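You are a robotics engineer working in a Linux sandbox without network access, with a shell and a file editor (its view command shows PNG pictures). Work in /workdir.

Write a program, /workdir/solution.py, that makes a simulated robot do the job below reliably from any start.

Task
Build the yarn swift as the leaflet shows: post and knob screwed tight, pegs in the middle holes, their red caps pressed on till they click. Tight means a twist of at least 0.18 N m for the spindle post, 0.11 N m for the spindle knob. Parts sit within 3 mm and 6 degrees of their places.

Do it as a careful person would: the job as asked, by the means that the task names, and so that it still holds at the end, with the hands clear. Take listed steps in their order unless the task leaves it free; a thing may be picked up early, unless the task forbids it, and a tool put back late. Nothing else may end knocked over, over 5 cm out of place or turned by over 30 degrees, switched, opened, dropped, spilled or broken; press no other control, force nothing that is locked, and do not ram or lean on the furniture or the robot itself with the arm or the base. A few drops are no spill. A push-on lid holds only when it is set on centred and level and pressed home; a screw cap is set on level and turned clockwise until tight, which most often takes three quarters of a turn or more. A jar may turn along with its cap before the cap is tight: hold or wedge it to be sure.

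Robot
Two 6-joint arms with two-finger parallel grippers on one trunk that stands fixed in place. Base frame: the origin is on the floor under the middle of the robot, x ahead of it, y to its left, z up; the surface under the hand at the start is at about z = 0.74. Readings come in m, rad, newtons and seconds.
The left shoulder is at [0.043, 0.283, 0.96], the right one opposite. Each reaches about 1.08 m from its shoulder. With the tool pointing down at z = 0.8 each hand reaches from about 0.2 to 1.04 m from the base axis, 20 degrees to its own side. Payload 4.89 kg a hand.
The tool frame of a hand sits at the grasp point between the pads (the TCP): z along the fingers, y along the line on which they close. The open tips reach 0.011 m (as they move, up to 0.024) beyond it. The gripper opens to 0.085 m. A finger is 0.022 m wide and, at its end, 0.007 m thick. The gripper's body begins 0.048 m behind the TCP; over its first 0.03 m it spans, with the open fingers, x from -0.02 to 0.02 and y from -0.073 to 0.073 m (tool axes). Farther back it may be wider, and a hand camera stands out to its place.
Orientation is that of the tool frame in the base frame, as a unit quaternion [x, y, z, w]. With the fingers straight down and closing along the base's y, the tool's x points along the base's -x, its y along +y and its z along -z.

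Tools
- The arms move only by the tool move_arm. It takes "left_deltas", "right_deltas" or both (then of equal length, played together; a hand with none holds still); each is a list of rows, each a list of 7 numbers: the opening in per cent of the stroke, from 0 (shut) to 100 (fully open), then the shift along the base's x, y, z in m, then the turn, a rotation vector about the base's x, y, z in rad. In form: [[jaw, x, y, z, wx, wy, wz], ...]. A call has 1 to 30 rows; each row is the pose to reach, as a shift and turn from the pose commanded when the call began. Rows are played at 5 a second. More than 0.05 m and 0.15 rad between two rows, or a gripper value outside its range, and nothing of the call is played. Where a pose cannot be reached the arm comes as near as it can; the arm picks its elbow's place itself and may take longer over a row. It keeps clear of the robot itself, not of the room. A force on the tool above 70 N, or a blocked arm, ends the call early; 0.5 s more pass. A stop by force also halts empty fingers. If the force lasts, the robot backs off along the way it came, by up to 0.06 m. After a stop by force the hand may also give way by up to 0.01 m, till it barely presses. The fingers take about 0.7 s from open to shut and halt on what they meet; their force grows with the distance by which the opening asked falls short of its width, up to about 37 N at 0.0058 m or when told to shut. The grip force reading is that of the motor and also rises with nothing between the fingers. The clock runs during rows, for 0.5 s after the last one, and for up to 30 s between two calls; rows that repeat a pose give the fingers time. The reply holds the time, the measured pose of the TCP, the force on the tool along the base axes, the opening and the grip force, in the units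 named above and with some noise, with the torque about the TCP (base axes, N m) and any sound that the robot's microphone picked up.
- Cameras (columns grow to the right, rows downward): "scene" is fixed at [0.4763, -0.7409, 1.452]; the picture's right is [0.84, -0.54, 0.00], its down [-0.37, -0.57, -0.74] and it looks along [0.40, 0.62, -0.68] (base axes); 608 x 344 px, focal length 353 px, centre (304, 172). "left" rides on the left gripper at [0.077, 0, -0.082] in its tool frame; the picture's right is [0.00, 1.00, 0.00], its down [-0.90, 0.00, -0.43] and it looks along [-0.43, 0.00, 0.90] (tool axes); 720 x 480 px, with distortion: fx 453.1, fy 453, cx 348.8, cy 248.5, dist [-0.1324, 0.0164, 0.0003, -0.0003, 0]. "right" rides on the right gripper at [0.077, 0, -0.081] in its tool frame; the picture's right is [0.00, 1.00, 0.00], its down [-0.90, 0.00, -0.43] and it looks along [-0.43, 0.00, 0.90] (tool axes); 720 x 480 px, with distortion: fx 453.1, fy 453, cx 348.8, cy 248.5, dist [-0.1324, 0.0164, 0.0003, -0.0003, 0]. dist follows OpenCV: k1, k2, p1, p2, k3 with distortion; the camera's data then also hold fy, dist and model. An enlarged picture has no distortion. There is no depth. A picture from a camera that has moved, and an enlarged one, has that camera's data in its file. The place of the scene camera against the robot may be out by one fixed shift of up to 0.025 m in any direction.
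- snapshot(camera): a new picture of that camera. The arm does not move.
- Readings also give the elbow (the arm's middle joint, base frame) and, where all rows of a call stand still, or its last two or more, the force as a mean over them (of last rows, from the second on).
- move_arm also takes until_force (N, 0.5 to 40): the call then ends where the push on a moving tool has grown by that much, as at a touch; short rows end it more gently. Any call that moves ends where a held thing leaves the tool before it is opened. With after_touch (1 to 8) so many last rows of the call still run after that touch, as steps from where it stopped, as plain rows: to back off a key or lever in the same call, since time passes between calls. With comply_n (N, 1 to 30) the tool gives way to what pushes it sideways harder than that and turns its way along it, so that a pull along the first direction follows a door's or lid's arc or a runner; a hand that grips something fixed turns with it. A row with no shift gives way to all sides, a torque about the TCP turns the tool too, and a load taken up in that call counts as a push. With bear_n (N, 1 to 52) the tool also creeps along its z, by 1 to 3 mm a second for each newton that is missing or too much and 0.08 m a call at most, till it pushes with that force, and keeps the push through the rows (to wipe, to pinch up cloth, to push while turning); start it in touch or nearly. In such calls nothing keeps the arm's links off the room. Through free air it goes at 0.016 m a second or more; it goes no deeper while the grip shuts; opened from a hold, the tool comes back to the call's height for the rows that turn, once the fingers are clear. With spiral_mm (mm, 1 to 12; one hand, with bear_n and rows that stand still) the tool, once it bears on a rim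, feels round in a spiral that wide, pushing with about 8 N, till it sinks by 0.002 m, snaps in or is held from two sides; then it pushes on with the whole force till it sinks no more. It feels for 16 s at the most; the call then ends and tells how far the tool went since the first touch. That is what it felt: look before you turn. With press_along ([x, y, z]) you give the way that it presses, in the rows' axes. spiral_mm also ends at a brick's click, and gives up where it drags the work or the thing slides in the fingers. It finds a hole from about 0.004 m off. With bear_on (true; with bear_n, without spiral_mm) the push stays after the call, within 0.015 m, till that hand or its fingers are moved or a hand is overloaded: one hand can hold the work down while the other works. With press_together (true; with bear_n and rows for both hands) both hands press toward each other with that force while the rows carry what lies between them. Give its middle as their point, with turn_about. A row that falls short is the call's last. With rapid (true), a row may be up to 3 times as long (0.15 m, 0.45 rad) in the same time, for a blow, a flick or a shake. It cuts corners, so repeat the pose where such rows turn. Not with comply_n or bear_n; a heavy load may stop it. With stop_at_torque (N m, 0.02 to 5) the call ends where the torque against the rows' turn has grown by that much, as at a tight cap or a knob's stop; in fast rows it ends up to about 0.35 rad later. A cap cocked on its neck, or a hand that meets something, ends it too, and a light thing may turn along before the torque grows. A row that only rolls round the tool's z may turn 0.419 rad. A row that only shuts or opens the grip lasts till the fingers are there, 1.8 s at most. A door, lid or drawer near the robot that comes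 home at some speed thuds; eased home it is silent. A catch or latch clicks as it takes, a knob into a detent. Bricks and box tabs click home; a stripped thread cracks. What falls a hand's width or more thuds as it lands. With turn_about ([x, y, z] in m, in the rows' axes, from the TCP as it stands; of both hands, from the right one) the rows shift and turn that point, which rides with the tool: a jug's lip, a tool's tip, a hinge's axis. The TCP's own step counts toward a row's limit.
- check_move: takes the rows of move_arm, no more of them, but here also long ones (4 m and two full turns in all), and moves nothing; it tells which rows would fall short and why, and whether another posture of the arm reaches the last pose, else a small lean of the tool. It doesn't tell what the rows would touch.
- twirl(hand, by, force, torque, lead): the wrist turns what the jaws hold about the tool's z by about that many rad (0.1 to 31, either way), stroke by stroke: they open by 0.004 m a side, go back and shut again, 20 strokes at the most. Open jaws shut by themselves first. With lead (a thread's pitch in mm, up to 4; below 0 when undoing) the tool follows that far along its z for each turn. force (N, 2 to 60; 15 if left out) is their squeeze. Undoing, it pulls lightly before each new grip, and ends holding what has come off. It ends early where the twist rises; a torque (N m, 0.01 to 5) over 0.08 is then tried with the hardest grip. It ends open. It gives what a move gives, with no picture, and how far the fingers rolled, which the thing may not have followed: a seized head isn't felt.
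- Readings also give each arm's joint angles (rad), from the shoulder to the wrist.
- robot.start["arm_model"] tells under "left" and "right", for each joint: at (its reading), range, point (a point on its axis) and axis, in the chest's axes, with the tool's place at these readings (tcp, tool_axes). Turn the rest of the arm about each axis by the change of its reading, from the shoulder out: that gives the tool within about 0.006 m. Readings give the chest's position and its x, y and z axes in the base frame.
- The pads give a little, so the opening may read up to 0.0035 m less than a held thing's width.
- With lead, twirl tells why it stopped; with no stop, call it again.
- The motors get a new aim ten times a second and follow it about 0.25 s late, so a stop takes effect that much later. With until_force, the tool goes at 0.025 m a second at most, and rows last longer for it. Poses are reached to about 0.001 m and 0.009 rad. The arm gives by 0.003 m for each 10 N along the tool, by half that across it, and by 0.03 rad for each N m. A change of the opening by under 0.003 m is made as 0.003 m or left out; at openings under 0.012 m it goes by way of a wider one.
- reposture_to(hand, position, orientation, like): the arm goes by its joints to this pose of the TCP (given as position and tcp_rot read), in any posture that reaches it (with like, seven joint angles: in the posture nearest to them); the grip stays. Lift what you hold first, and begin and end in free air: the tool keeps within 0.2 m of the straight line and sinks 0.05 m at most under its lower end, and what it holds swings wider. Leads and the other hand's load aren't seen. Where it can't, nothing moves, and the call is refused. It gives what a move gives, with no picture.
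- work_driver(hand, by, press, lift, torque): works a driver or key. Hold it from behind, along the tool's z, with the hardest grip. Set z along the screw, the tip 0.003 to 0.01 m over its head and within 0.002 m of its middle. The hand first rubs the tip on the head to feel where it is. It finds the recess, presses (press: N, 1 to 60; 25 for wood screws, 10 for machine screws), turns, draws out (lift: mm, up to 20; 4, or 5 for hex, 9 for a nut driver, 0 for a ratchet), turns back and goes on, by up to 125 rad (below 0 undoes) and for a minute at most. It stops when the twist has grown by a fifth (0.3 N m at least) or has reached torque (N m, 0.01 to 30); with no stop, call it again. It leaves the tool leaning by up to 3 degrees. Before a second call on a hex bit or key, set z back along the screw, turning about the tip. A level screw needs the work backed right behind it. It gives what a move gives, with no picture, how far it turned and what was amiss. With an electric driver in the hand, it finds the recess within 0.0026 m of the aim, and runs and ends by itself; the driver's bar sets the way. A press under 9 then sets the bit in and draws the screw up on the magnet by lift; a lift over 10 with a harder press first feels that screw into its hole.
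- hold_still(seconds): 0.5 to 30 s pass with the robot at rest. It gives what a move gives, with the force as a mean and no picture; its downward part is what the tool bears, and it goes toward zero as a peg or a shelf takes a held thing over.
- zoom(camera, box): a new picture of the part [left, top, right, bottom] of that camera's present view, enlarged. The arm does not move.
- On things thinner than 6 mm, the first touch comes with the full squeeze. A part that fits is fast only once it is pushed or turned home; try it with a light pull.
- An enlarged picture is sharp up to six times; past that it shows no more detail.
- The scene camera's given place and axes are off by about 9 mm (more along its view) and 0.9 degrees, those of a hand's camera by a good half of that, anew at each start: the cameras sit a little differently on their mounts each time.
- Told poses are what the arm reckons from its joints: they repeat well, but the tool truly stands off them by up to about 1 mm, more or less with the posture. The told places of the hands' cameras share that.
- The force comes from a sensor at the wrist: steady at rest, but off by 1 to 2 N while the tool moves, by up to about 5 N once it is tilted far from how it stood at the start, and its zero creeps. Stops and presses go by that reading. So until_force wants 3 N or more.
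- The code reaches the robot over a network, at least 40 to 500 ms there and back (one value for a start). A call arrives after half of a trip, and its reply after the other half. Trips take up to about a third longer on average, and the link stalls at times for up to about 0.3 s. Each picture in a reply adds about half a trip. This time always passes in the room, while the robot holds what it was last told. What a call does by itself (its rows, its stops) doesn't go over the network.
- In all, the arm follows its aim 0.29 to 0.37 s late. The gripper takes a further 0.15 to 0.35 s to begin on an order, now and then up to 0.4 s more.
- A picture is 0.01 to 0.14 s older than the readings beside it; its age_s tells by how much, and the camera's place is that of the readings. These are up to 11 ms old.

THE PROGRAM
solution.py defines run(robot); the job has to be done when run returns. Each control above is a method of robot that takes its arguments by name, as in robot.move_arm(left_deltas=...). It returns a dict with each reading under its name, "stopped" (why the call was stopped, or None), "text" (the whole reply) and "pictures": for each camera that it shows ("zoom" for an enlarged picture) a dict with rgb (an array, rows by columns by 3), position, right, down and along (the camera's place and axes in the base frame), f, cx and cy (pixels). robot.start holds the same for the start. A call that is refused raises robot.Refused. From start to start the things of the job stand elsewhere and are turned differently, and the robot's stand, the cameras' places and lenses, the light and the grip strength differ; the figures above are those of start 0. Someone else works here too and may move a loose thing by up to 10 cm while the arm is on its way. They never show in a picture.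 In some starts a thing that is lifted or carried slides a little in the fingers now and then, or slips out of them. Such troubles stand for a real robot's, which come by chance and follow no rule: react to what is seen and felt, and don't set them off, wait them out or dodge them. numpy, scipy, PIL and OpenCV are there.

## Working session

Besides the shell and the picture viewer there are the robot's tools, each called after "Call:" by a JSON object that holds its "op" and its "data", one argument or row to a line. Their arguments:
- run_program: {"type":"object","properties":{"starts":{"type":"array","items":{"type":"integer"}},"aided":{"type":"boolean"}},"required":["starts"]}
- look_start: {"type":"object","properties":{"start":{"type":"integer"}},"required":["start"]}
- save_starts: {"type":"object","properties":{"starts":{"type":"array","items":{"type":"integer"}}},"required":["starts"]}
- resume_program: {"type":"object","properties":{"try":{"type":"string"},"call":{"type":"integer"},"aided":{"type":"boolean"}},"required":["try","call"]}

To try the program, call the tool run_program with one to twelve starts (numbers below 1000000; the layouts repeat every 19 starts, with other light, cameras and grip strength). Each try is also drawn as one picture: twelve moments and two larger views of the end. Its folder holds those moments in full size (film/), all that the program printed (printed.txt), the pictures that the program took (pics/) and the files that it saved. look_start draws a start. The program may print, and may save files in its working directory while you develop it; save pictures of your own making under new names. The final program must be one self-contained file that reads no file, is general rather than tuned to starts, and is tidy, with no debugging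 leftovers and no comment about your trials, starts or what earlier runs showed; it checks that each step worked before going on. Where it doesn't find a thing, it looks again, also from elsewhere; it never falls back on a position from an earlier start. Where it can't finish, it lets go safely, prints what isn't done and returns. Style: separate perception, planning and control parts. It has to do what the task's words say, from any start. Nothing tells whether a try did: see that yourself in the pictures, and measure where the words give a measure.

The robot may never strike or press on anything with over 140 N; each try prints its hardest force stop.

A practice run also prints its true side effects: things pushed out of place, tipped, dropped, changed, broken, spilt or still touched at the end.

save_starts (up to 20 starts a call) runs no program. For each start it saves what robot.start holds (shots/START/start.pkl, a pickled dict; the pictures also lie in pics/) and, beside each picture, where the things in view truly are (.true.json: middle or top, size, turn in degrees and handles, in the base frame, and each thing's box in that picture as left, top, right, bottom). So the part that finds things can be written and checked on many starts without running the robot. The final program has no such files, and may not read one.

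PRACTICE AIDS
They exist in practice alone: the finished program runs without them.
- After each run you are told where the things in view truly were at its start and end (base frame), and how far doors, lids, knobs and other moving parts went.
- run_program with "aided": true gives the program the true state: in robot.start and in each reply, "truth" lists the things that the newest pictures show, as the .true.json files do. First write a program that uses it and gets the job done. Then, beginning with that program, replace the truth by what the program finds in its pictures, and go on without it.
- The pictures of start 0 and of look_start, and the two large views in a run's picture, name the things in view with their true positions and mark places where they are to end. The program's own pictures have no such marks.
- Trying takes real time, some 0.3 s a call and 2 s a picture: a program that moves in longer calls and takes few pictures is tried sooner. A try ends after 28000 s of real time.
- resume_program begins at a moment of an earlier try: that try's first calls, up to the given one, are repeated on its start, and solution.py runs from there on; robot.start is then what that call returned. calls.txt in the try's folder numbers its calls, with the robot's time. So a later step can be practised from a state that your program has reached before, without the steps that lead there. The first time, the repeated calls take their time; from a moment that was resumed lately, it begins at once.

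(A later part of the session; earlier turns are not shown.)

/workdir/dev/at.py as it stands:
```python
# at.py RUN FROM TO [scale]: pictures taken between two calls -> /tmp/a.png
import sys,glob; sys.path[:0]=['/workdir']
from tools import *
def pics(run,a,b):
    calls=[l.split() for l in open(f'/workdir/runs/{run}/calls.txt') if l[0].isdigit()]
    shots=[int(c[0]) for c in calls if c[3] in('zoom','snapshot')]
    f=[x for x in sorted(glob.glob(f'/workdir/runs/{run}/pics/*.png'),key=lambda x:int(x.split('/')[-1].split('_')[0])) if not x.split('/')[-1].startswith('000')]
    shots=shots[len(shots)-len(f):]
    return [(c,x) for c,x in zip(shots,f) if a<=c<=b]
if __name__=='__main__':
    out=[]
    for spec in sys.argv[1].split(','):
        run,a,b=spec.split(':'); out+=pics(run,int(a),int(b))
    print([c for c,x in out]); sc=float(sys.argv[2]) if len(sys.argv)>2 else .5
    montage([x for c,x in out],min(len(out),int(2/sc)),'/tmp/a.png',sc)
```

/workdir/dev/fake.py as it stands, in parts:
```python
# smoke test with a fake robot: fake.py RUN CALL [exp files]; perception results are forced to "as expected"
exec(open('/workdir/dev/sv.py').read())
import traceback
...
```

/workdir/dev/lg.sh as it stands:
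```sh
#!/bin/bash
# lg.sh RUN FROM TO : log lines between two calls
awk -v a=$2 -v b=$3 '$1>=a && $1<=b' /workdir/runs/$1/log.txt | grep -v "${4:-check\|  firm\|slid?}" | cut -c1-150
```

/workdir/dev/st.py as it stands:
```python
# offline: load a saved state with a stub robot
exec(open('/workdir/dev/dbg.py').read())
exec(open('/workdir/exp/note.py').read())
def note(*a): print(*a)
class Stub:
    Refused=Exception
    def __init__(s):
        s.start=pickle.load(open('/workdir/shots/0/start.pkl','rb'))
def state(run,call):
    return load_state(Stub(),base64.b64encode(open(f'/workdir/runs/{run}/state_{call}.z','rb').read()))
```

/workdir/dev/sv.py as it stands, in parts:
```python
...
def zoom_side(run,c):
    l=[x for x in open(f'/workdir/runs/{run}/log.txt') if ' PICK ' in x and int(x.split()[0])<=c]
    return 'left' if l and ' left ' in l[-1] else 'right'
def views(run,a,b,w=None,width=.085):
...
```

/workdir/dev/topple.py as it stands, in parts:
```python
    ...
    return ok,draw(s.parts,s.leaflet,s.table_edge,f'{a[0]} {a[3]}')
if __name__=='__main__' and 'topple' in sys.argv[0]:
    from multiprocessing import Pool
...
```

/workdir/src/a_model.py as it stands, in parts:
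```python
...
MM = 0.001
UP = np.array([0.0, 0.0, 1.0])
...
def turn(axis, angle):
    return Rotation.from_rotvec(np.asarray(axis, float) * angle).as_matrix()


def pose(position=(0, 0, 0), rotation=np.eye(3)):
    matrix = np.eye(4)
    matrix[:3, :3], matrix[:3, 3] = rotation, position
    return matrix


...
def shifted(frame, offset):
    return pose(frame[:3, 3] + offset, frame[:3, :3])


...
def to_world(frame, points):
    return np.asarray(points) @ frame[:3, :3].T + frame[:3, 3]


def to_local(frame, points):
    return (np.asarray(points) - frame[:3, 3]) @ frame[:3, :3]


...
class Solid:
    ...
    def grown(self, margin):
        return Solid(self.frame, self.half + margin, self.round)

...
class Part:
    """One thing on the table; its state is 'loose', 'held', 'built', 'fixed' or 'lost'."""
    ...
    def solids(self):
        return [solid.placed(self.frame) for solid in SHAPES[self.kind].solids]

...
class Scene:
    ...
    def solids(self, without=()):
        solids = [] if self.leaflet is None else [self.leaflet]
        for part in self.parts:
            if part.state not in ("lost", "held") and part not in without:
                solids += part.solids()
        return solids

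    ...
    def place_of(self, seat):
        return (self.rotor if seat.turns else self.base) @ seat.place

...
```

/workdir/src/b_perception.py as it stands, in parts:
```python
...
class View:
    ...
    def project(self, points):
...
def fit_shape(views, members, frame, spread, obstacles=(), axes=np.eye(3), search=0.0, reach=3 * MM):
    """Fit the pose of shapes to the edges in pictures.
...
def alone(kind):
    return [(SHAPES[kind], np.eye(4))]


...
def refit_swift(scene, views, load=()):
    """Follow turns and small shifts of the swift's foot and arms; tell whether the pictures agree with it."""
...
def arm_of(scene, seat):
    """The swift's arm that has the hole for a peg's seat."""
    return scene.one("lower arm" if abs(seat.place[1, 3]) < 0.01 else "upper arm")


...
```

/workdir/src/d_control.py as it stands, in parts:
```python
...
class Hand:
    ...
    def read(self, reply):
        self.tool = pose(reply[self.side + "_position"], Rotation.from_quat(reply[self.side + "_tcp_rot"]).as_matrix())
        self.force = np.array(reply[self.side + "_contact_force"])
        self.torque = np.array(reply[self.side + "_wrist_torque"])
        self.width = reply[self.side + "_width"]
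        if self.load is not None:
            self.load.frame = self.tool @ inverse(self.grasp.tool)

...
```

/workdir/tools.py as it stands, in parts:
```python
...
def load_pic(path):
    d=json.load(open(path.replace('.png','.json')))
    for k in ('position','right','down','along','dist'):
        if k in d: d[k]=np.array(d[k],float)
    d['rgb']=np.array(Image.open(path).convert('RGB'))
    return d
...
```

View /tmp/a.png

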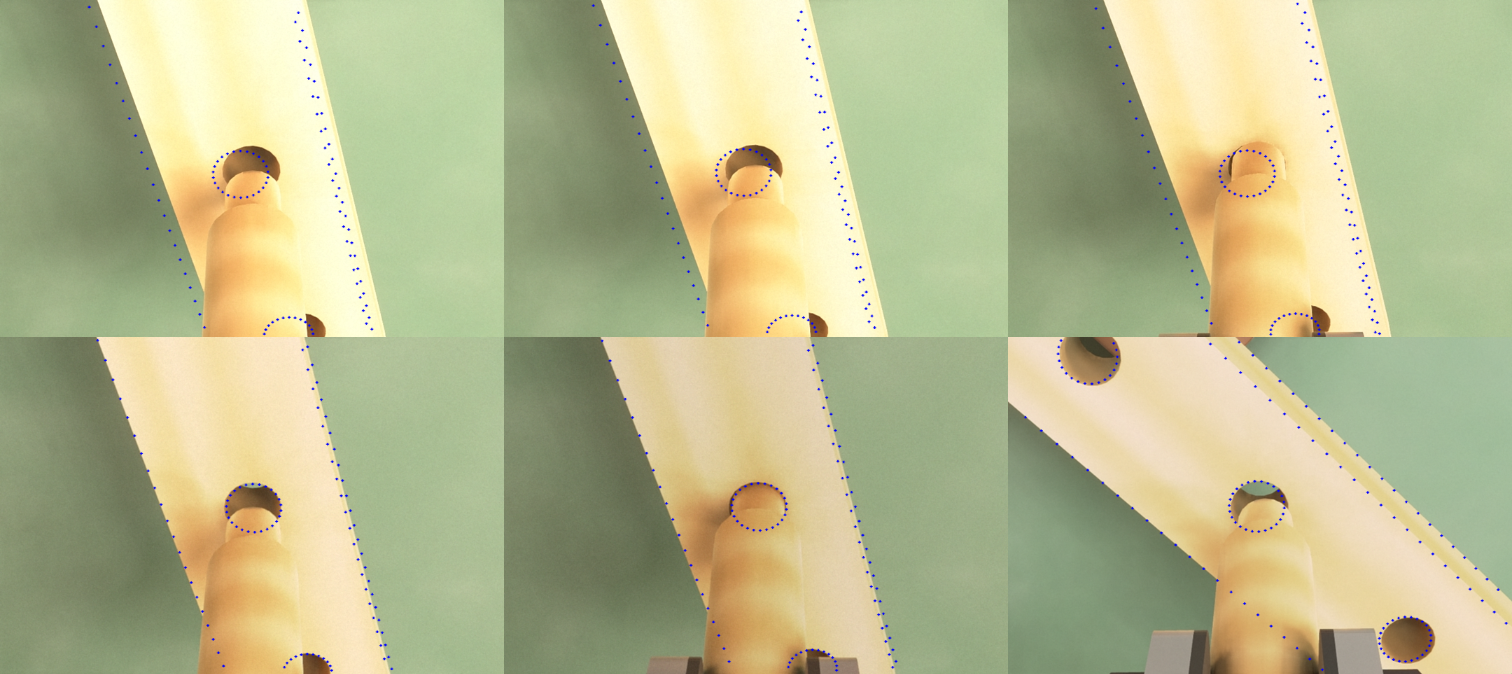

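```bash
cd /workdir && cat > dev/dip.py <<'EOF'
exec(open('/workdir/dev/sv.py').read())
def note(*a): pass
def pairs(run):
    L=[l.replace('[',' ').replace(']',' ').split() for l in open(f'/workdir/runs/{run}/log.txt')]; out=[]; holes=[]
    for w in L:
        if len(w)<2 or not w[0].isdigit(): continue
        if w[1]=='STATE': st=int(w[0])
        if w[1]=='swift' and w[2]=='True': snap=int(w[0])
        if w[1]=='hole': holes.append(int(w[0]))
        if w[1]=='START': out.append((st,snap,holes[-2],holes[-1],float(w[3]),float(w[5]),float(w[7])))
    return out
def rocked(scene,view,arm,frame,load,spread,tries):
    obs=scene.solids([arm])+load; ax=frame[:3,:3]
    fits=[fit_shape([view],alone(arm.kind),frame@pose(rotation=turn((0,1,0),a)),spread,obs,ax,reach=1.5*MM) for a in tries]
    return max(fits,key=lambda f:f.support)
def job(run):
    res=[]; last=None
    for st,snap,a,b,bias,dip,r in pairs(run):
        if last!=(st,snap):
            w=state(run,st); refit_swift(w.scene,views(run,snap,snap,w,.015)); last=(st,snap); sc=w.scene
        va,vb=views(run,a,a,w)[0],views(run,b,b,w)[0]
        seat=min(sc.steps[-2],key=lambda s:np.linalg.norm(va.project(sc.place_of(s)[:3,3])-va.size/2)); arm=arm_of(sc,seat); place=sc.place_of(seat)
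        load=lambda h:[s.grown(MM) for s in Part('peg',shifted(place,UP*h)).solids()]
        loc=to_local(arm.frame,place[:3,3]); sg=np.sign(loc[0])
        f1=rocked(sc,va,arm,arm.frame,load(.021),(.7*MM,.7*MM,.3*MM,.003,.01,.02),[0])
        f2=rocked(sc,vb,arm,f1.frame,load(.0115),(.1*MM,.1*MM,.1*MM,.002,.02,.01),sg*np.array([0,.015,.03]))
        z1,z2=to_world(f1.frame,loc)[2],to_world(f2.frame,loc)[2]
        res.append(f'{a} b{bias:+.2f} r{r:+.2f} old{dip:+.1f} new{(z1-z2)*1000:+.1f} z{(z1-place[2,3])*1000:+.1f} s{f1.support:.2f} {f2.support:.2f}')
    return run+'\n'+'\n'.join('   |   '.join(res[i:i+2]) for i in range(0,len(res),2))
if __name__=='__main__':
    from multiprocessing import Pool
    with Pool(2) as P: print('\n'.join(P.map(job,sys.argv[1:],1)))
EOF
time python3 dev/dip.py 054_start12 054_start3 054_start6 054_start9 054_start5 054_start2
```

```text
054_start12
427 b+0.75 r+1.41 old+3.3 new+3.3 z+0.4 s1.00 0.99   |   437 b-0.05 r+0.14 old-0.1 new-0.2 z+0.3 s1.00 0.97
443 b+1.20 r+1.09 old+3.1 new+3.1 z+0.3 s1.00 0.98   |   457 b-0.50 r-0.22 old-0.0 new-0.1 z+0.3 s1.00 0.96
463 b+0.35 r+0.19 old+0.2 new+0.0 z+0.4 s1.00 0.96   |   497 b+0.75 r+0.80 old+1.9 new+2.1 z+0.3 s0.95 0.80
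504 b-0.05 r-0.29 old+0.0 new-0.1 z+0.3 s0.95 0.86   |   518 b+1.20 r+1.09 old+2.4 new+2.8 z+0.1 s0.93 0.77
528 b-0.50 r-0.22 old+2.3 new+2.5 z+0.2 s0.97 0.85   |   538 b+0.35 r+0.25 old-0.2 new-0.4 z+0.2 s0.95 0.83
574 b+0.75 r+0.30 old-0.0 new+0.0 z+0.6 s1.00 0.99   |   582 b-0.05 r-0.16 old+0.2 new+3.1 z+0.6 s1.00 1.00
588 b+1.20 r+1.27 old+4.6 new+1.9 z-0.1 s0.19 0.81   |   595 b-0.50 r-0.77 old+0.3 new+2.5 z+0.4 s0.18 0.89
601 b+0.35 r+0.44 old+7.0 new+1.6 z+0.2 s0.16 0.74   |   615 b-0.05 r-0.19 old+0.2 new+0.1 z+0.6 s1.00 1.00
651 b+0.75 r+0.92 old+0.1 new-0.0 z+0.6 s0.97 0.99   |   658 b-0.05 r+0.18 old+1.4 new+1.4 z+0.6 s0.99 0.97
664 b+1.20 r+1.07 old-2.4 new-0.4 z+0.6 s0.96 0.91   |   670 b-0.50 r-0.32 old+2.2 new+2.7 z+0.8 s0.96 0.97
676 b+0.35 r+0.63 old+2.4 new+0.3 z+0.5 s1.00 0.97   |   688 b-0.05 r+0.33 old-2.6 new+0.1 z+0.7 s0.99 0.95
821 b+0.35 r+0.57 old+0.0 new-0.2 z+0.5 s1.00 0.97   |   896 b+0.35 r-0.36 old+2.6 new+2.1 z+0.7 s0.96 0.85
916 b-0.05 r-0.86 old-0.0 new+3.1 z+0.3 s0.23 0.23   |   1121 b+0.35 r+0.11 old-0.0 new-0.1 z+0.3 s1.00 0.97
054_start3
432 b+0.75 r+0.54 old+0.2 new+0.2 z+0.8 s0.97 0.93   |   440 b-0.05 r+0.13 old+2.9 new+2.9 z+0.7 s0.96 0.93
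446 b+1.20 r+1.07 old+2.8 new+2.7 z+0.9 s0.97 0.94   |   452 b-0.50 r+0.19 old+3.0 new+3.6 z+0.8 s0.97 0.91
459 b+0.35 r+0.50 old+0.1 new-0.0 z+0.9 s0.97 0.95   |   495 b+0.75 r+0.83 old+0.2 new+0.0 z+0.2 s0.90 0.79
506 b-0.05 r+0.59 old+1.9 new+2.5 z-0.0 s0.90 0.79   |   517 b+1.20 r+1.12 old+0.3 new+0.8 z+0.1 s0.89 0.83
523 b-0.50 r-0.39 old+3.2 new+2.8 z+0.0 s0.91 0.84   |   529 b+0.35 r+0.46 old-0.1 new+0.3 z+0.3 s0.90 0.82
568 b+0.75 r+0.37 old+0.2 new+0.2 z-0.6 s0.98 0.98   |   574 b-0.05 r-0.29 old+0.9 new+2.3 z+0.4 s0.17 0.86
583 b+1.20 r+0.73 old-0.2 new+0.1 z-0.7 s0.99 0.98   |   594 b-0.50 r-0.50 old+2.5 new+2.2 z-0.6 s0.99 0.97
605 b+0.35 r+0.29 old-0.1 new+0.1 z-0.7 s1.00 0.98   |   644 b+0.75 r+0.48 old+0.5 new+0.1 z+0.3 s0.97 0.92
650 b-0.05 r+0.09 old-0.1 new-0.1 z+0.1 s0.96 0.94   |   658 b+1.20 r+0.44 old+0.2 new+0.1 z+0.2 s0.97 0.93
665 b-0.50 r+0.03 old+2.9 new+2.5 z+0.3 s0.97 0.93   |   672 b+0.35 r+0.52 old+0.0 new-0.4 z+0.0 s1.00 0.93
054_start6
459 b+0.75 r+0.64 old+0.6 new+0.8 z+0.7 s1.00 0.96   |   473 b-0.05 r-0.57 old+3.1 new+2.8 z+0.4 s1.00 0.96
484 b+1.20 r+0.48 old-0.1 new-0.2 z+0.4 s1.00 0.98   |   496 b-0.50 r-0.57 old+3.5 new+3.2 z+0.5 s1.00 0.98
504 b+0.35 r+0.39 old+0.1 new+0.0 z+0.6 s1.00 0.98   |   538 b+0.75 r+0.43 old-0.0 new-0.3 z+0.7 s0.96 0.84
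545 b-0.05 r-0.09 old-0.6 new-0.6 z+0.5 s0.89 0.83   |   559 b+1.20 r+0.83 old+2.0 new+2.2 z+0.7 s0.95 0.82
567 b-0.50 r-0.09 old-0.5 new-0.2 z+0.8 s0.93 0.84   |   573 b+0.35 r+0.14 old-0.4 new-0.5 z+0.6 s0.94 0.86
610 b+0.75 r+0.44 old-0.0 new+0.0 z+0.4 s0.98 0.98   |   619 b-0.05 r-0.10 old-0.4 new-0.3 z+0.2 s0.98 0.96
625 b+1.20 r+1.13 old+2.9 new+3.0 z+0.5 s0.98 0.95   |   636 b-0.50 r-0.58 old-0.3 new+0.1 z+0.4 s0.98 0.97
647 b+0.35 r+0.17 old-0.0 new+0.1 z+0.3 s0.98 0.97   |   685 b+0.75 r+0.10 old-0.1 new-0.4 z-0.5 s0.97 0.94
691 b-0.05 r-0.00 old-0.2 new+0.2 z-0.5 s0.94 0.88   |   697 b+1.20 r+0.95 old+2.3 new+2.5 z-0.6 s0.94 0.88
706 b-0.50 r-0.64 old-0.0 new-0.0 z-0.5 s0.95 0.90   |   714 b+0.35 r+0.41 old+0.1 new+0.2 z-0.4 s0.95 0.90
054_start9
463 b+0.75 r+0.44 old-0.0 new+0.1 z+0.0 s0.98 0.95   |   474 b-0.05 r-0.07 old+2.5 new+2.3 z-0.1 s0.99 0.96
480 b+1.20 r+0.95 old+2.5 new+3.2 z-0.2 s0.98 0.93   |   494 b-0.50 r-0.70 old+3.9 new+3.4 z-0.1 s0.98 0.93
504 b+0.35 r+0.17 old-0.4 new-0.5 z-0.3 s0.99 0.95   |   541 b+0.75 r+0.65 old-0.1 new+0.0 z+0.5 s1.00 0.91
548 b-0.05 r+0.08 old-0.1 new+0.3 z+0.7 s1.00 0.92   |   562 b+1.20 r+1.08 old-0.2 new-0.2 z+0.4 s1.00 0.92
568 b-0.50 r-0.66 old+3.4 new+3.0 z+0.4 s1.00 0.91   |   574 b+0.35 r+0.75 old-0.3 new-0.2 z+0.5 s1.00 0.92
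609 b+0.75 r+0.76 old-0.5 new-0.8 z-1.1 s0.86 0.83   |   615 b-0.05 r+0.13 old+9.2 new+2.7 z+1.0 s0.61 0.78
626 b+1.20 r+0.68 old+2.7 new+2.7 z-1.0 s0.88 0.82   |   633 b-0.50 r-0.11 old+2.8 new+3.1 z-0.9 s0.90 0.83
641 b+0.35 r+0.06 old-0.0 new+0.3 z-0.9 s0.85 0.82   |   676 b+0.75 r+0.42 old+0.3 new+0.2 z+0.1 s1.00 0.99
685 b-0.05 r+0.24 old+0.3 new+0.2 z+0.1 s1.00 0.99   |   691 b+1.20 r+1.24 old+2.8 new+3.0 z+0.1 s1.00 0.98
698 b-0.50 r-0.18 old+0.3 new-0.6 z+0.0 s1.00 0.46   |   706 b+0.35 r+0.41 old-4.4 new+4.3 z+1.3 s0.26 0.27
054_start5
411 b+0.75 r+0.51 old+1.8 new+1.6 z+1.1 s0.99 0.95   |   417 b-0.05 r-0.31 old-0.0 new-0.4 z+1.1 s0.98 0.93
425 b+1.20 r+0.71 old+2.1 new+1.8 z+1.1 s0.99 0.97   |   439 b-0.50 r-0.27 old+2.1 new+1.8 z+1.2 s0.99 0.97
445 b+0.35 r+0.06 old+0.2 new+0.1 z+1.1 s0.99 0.96   |   485 b+0.75 r+0.61 old+0.1 new+0.3 z+1.3 s0.96 0.91
496 b-0.05 r-0.35 old-0.6 new-0.1 z+1.3 s1.00 0.96   |   510 b+1.20 r+0.51 old-0.2 new-0.4 z+1.4 s0.97 0.85
519 b-0.50 r-0.79 old+2.5 new+3.2 z+1.4 s1.00 0.97   |   526 b+0.35 r-0.38 old-0.3 new+0.0 z+1.4 s0.97 0.93
563 b+0.75 r+0.41 old+2.2 new+1.7 z+0.2 s0.97 0.95   |   572 b-0.05 r+0.07 old+0.2 new+0.2 z+0.4 s0.98 0.96
578 b+1.20 r+1.01 old+3.0 new+2.4 z+0.2 s0.96 0.93   |   585 b-0.50 r-0.49 old+2.5 new+2.3 z+0.1 s0.96 0.94
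599 b+0.35 r+0.62 old+2.6 new+2.3 z+0.5 s0.98 0.93   |   613 b-0.05 r+0.28 old-0.0 new-0.0 z+0.2 s0.98 0.96
657 b+0.75 r+0.83 old-0.4 new-0.5 z+0.7 s1.00 0.88   |   666 b-0.05 r-0.11 old-0.7 new+0.0 z+0.7 s0.99 0.93
673 b+1.20 r+0.98 old-0.3 new-0.2 z+0.8 s0.99 0.94   |   679 b-0.50 r-0.12 old-0.5 new-0.0 z+0.8 s1.00 0.94
691 b+0.35 r+0.17 old-0.9 new+0.0 z+0.8 s0.99 0.91
054_start2
419 b+0.35 r+0.22 old-0.1 new-0.2 z+0.6 s0.98 0.95   |   447 b+0.35 r+0.28 old-0.0 new-0.0 z-0.6 s0.94 0.87
509 b+0.35 r+0.38 old-0.3 new-0.4 z+1.1 s0.99 0.95   |   572 b+0.35 r+0.32 old-0.9 new-0.5 z+0.5 s1.00 0.93
real	0m22.283s
user	0m42.147s
sys	0m0.897s
```

```bash
cd /workdir && cat > /tmp/t8.py <<'EOF'
exec(open('/workdir/dev/sv.py').read())
ims=[]
for run,cs in (('054_start12',(574,577,582,585,588,591,595,598)),('054_start3',(565,568,574,577)),('054_start9',(609,612,615,618,695,698,703,706)),('054_start12',(893,896,913,916))):
    for c in cs:
        ps=pics(run,c-1,c+1)
        if not ps: ps=pics(run,c-3,c+3)
        cc,f=min(ps,key=lambda p:abs(p[0]-c)); im=cv2.resize(load_pic(f)['rgb'],None,fx=.42,fy=.42); cv2.putText(im,f'{run[9:]}:{cc}',(3,16),0,.6,(255,0,0),2); ims.append(im)
cv2.imwrite('/tmp/a.png',np.vstack([np.hstack(ims[i:i+4]) for i in range(0,24,4)])[...,::-1])
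EOF
python3 /tmp/t8.py; for x in "12 570 602" "3 560 580" "9 605 620" "9 692 712" "12 880 935"; do set -- $x; echo == $1; dev/lg.sh 054_start$1 $2 $3 "check\|  firm\|slid?\|line up\|small\|other pose\|PROBE"; done | cut -c1-110
```

```text
== 12
570 swift False [ 0.56 -0.01  0.  ] -0.008 0.631 336
570 swift True [-0.28 -0.31  0.  ] -0.002 0.889 334
571 seat peg [ 0.05 -0.04  0.51] 1.0 61
574   hole [-0.2  -0.12  0.56] 1.0 133
576  lowered [ 0.02 -0.59 11.49] [-0.4 -0.8  0.1] [ 0.1  -0.07  0.  ]
577   hole [-0.27 -0.2   0.58] 0.991 114
577  START PEG 0.75 dip -0.02 r 0.297
582   hole [-1.44 -3.23  0.63] 1.0 134
584  lowered [ 0.2   0.03 11.81] [-0.7 -0.5 -0.1] [ 0.1  -0.09 -0.01]
585   hole [-0.69 -0.51  0.46] 0.163 123
585  START PEG -0.05 dip 0.167 r -0.163
588   hole [-1.42 -3.29  0.65] 1.0 132
590  lowered [-0.49 -0.35 11.29] [-0.5 -0.9 -0.2] [ 0.16 -0.04 -0.01]
591   hole [ 1.32  1.87 -3.97] 0.086 116
591  START PEG 1.2 dip 4.616 r 1.268
595   hole [-1.18 -3.29  0.57] 1.0 131
597  lowered [-0.03 -0.39 11.79] [-0.6 -1.  -0.2] [ 0.17 -0.06 -0.01]
598   hole [1.24 1.06 0.29] 0.069 116
598  START PEG -0.5 dip 0.277 r -0.768
599 REAL
601   hole [-1.35 -3.52  0.71] 1.0 132
== 3
560 in hand peg [-0.51 -0.1   0.    0.   -0.42  0.05] 0.892 148
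561 swift False [0.03 1.23 0.  ] 0.006 0.576 323
561 swift True [-0.06 -1.42  0.  ] -0.007 0.866 321
562 seat peg [ 0.12  0.28 -0.52] 1.0 63
568   hole [-0.06  0.28 -0.7 ] 0.992 125
570  lowered [ 0.17 -0.36 11.72] [-0.3 -0.5  0.5] [-0.01 -0.12  0.02]
571   hole [ 0.01  0.28 -0.87] 1.0 114
571  START PEG 0.75 dip 0.162 r 0.373
574   hole [ 0.17 -0.65  0.05] 0.165 127
576  lowered [ 0.07 -0.27 11.22] [-0.1 -0.2  0.3] [ 0.03 -0.02  0.02]
577   hole [-0.11  0.46 -0.83] 1.0 113
577  START PEG -0.05 dip 0.888 r -0.292
== 9
605 seat peg [ 0.46  0.16 -0.66] 1.0 68
609   hole [ 0.47  0.02 -1.46] 1.0 73
611  lowered [ 0.04  0.09 11.46] [0.6 0.9 0.3] [-0.1   0.21  0.02]
612   hole [ 0.6   0.22 -0.97] 1.0 63
612  START PEG 0.75 dip -0.485 r 0.759
615   hole [-0.11  0.16  8.28] 1.0 66
617  lowered [-0.03 -0.55 11.66] [1.1 0.8 0.6] [-0.11  0.18  0.04]
618   hole [ 0.64 -0.3  -0.96] 1.0 55
618  START PEG -0.05 dip 9.242 r 0.133
== 9
693  lowered [ 0.15 -0.01 11.97] [0.9 0.1 2.2] [-0.12  0.2   0.01]
694   hole [-0.    0.55 -2.72] 1.0 113
694  START PEG 1.2 dip 2.834 r 1.243
698   hole [ 0.05  0.22 -0.02] 1.0 116
700  lowered [ 0.54  0.13 11.48] [1.2 0.1 1. ] [-0.07  0.12  0.  ]
701   hole [ 1.88  0.28 -0.34] 1.0 91
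701  START PEG -0.5 dip 0.319 r -0.177
702   HEARD move_arm thud, thud, thud, thud 
702 REAL
703   HEARD move_arm thud, thud, thud, thud 
706   hole [ 3.11  1.51 -5.71] 0.203 128
708  lowered [ 0.13  0.01 11.98] [1.1 0.  2. ] [0.   0.21 0.02]
709   hole [ 0.68 -0.03 -1.28] 0.143 105
709  START PEG 0.35 dip -4.426 r 0.409
711  lowered [-0.07  0.11  7.28] [1.1 0.4 2.4] [-0.07  0.23  0.03]
711 DEEPER 7
712   hole [ 0.7  -0.69 -3.26] 0.216 102
== 12
880 in hand peg [ 0.18  0.43 -0.   -0.    2.56  0.09] 0.936 157
883 in hand peg [-0.05 -0.67 -0.   -0.    0.27  0.13] 0.911 157
884 swift False [-0.16 -0.18  0.  ] -0.008 0.789 161
884 swift True [1.23 0.25 0.  ] 0.001 0.714 311
885 seat peg [-0.11  0.08  0.63] 1.0 66
896   hole [0.05 0.   0.82] 1.0 80
898  lowered [ 1.19 -0.22 11.57] [-1.4 -1.3  0. ] [ 0.1  -0.07  0.  ]
899   hole [ 0.01 -0.06 -1.73] 1.0 71
899  START PEG 0.35 dip 2.551 r -0.363
900   HEARD move_arm thud 
903 in hand peg [-0.18  0.32  0.   -0.    1.67  0.22] 0.942 156
904 swift False [-1.04  3.02  0.  ] -0.01 0.458 190
904 swift True [ 0.57 -0.    0.  ] -0.469 0.66 324
905 seat peg [ 1.25 -3.45  1.66] 1.0 63
916   hole [-0.18 -0.51 -1.24] 0.584 89
918  lowered [ 0.82  0.08 11.84] [-1.1 -0.1  0. ] [ 0.03 -0.14  0.02]
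919   hole [ 0.06 -0.89 -1.21] 0.6 85
919  START PEG -0.05 dip -0.034 r -0.856
921  lowered [0.72 0.28 6.44] [-1.1 -0.7  0. ] [ 0.11 -0.14  0.01]
921 DEEPER 7
922   hole [0.28 0.04 2.  ] 0.593 86
924  lowered [0.92 0.18 2.84] [-1.3  0.1  0.7] [ 0.   -0.16  0.01]
924 DEEPER 3
925   hole [0.28 0.2  2.66] 0.61 82
927  lowered [1.02 0.08 0.84] [-0.9  0.   0.4] [ 0.02 -0.1   0.01]
929 in hand peg [ 0.34  0.31 -0.   -0.    2.41  0.02] 0.916 119
933 inspect peg [ 2.13 -3.12  0.  ] 0.849 285
933 TROUBLE something fell
933 STATE 1641
```

View /tmp/a.png

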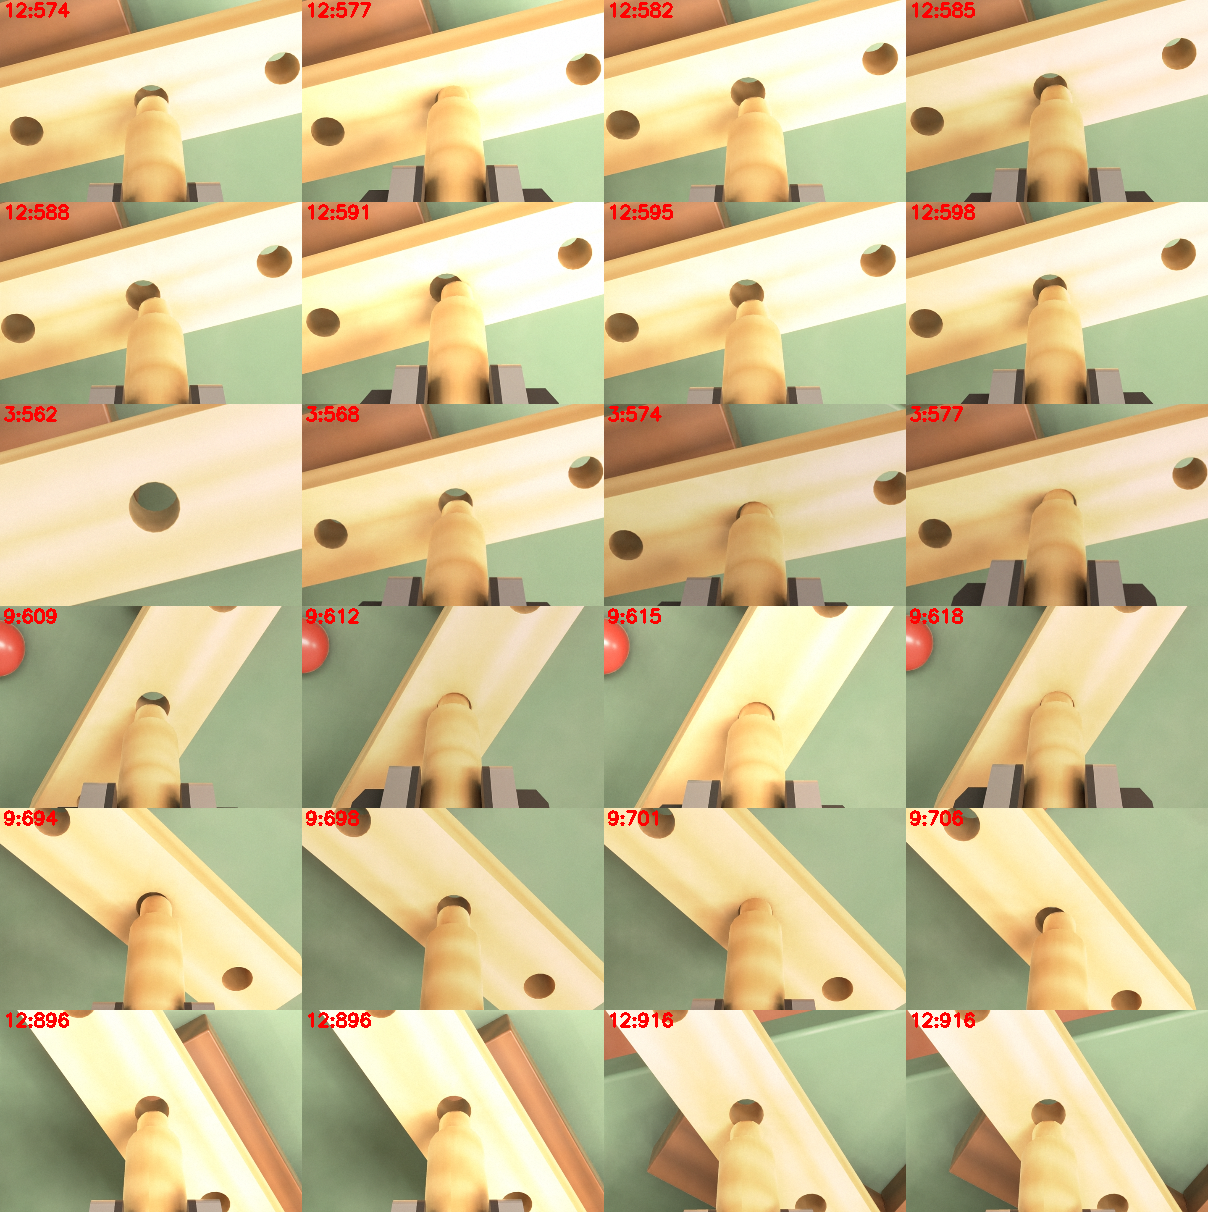

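```bash
cd /workdir; ls; ls -la src exp; wc -l src/*.py; cat build.sh
```

```text
build.sh
dev
exp
pics
res.sh
resm.sh
runs
shots
solution.py
src
src_v1
src_v2
src_v3
src_v4
src_v5
src_v6
src_v7
src_v8
start0
tools.py
exp:
total 144
drwxr-xr-x  2 agent agent 4096 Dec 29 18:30 .
drwxr-xr-x 17 agent agent 4096 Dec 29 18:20 ..
-rw-r--r--  1 agent agent 2633 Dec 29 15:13 drops.py
-rw-r--r--  1 agent agent  601 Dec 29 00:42 e1.py
-rw-r--r--  1 agent agent 1263 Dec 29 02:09 e10.py
-rw-r--r--  1 agent agent  421 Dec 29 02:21 e11.py
-rw-r--r--  1 agent agent  570 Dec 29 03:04 e12.py
-rw-r--r--  1 agent agent  761 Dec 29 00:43 e2.py
-rw-r--r--  1 agent agent 1010 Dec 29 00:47 e3.py
-rw-r--r--  1 agent agent  878 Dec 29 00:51 e4.py
-rw-r--r--  1 agent agent  317 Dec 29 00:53 e5.py
-rw-r--r--  1 agent agent  158 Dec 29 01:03 e6.py
-rw-r--r--  1 agent agent 1428 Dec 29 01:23 e7.py
-rw-r--r--  1 agent agent  434 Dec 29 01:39 e8.py
-rw-r--r--  1 agent agent  549 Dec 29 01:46 e9.py
-rw-r--r--  1 agent agent 1503 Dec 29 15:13 force.py
-rw-r--r--  1 agent agent  286 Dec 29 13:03 go.py
-rw-r--r--  1 agent agent  628 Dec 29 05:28 k1.py
-rw-r--r--  1 agent agent  921 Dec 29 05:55 k2.py
-rw-r--r--  1 agent agent 2682 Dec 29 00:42 lib0.py
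-rw-r--r--  1 agent agent 1368 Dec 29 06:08 m1.py
-rw-r--r--  1 agent agent 2931 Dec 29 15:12 note.py
-rw-r--r--  1 agent agent  219 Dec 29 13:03 p48.py
-rw-r--r--  1 agent agent  581 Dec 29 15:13 p49.py
-rw-r--r--  1 agent agent 1397 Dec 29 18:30 p54.py
-rw-r--r--  1 agent agent  318 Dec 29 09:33 pc.py
-rw-r--r--  1 agent agent  489 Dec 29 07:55 v1.py
-rw-r--r--  1 agent agent  268 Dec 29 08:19 v2.py
-rw-r--r--  1 agent agent  889 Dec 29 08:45 v3.py
-rw-r--r--  1 agent agent  849 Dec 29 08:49 v4.py
-rw-r--r--  1 agent agent 1239 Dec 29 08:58 v5.py
-rw-r--r--  1 agent agent  727 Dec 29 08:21 watch.py
-rw-r--r--  1 agent agent 4334 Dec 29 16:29 x50.py
-rw-r--r--  1 agent agent 1255 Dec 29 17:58 x51.py
-rw-r--r--  1 agent agent  549 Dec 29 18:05 x53.py

src:
total 160
drwxr-xr-x  2 agent agent  4096 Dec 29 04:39 .
drwxr-xr-x 17 agent agent  4096 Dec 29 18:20 ..
-rw-r--r--  1 agent agent 17550 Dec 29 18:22 a_model.py
-rw-r--r--  1 agent agent 39081 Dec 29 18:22 b_perception.py
-rw-r--r--  1 agent agent 50497 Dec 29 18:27 c_planning.py
-rw-r--r--  1 agent agent 14485 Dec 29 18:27 d_control.py
-rw-r--r--  1 agent agent 21257 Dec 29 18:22 e_job.py
   425 src/a_model.py
   734 src/b_perception.py
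   929 src/c_planning.py
   310 src/d_control.py
   449 src/e_job.py
  2847 total
#!/bin/bash
# build.sh [extra file]: concatenates src into solution.py; with an extra file, appends it (experiments)
cd /workdir; cat src/[a-e]_*.py $@ > solution.py; python3 -c "import ast;ast.parse(open('/workdir/solution.py').read())"
```

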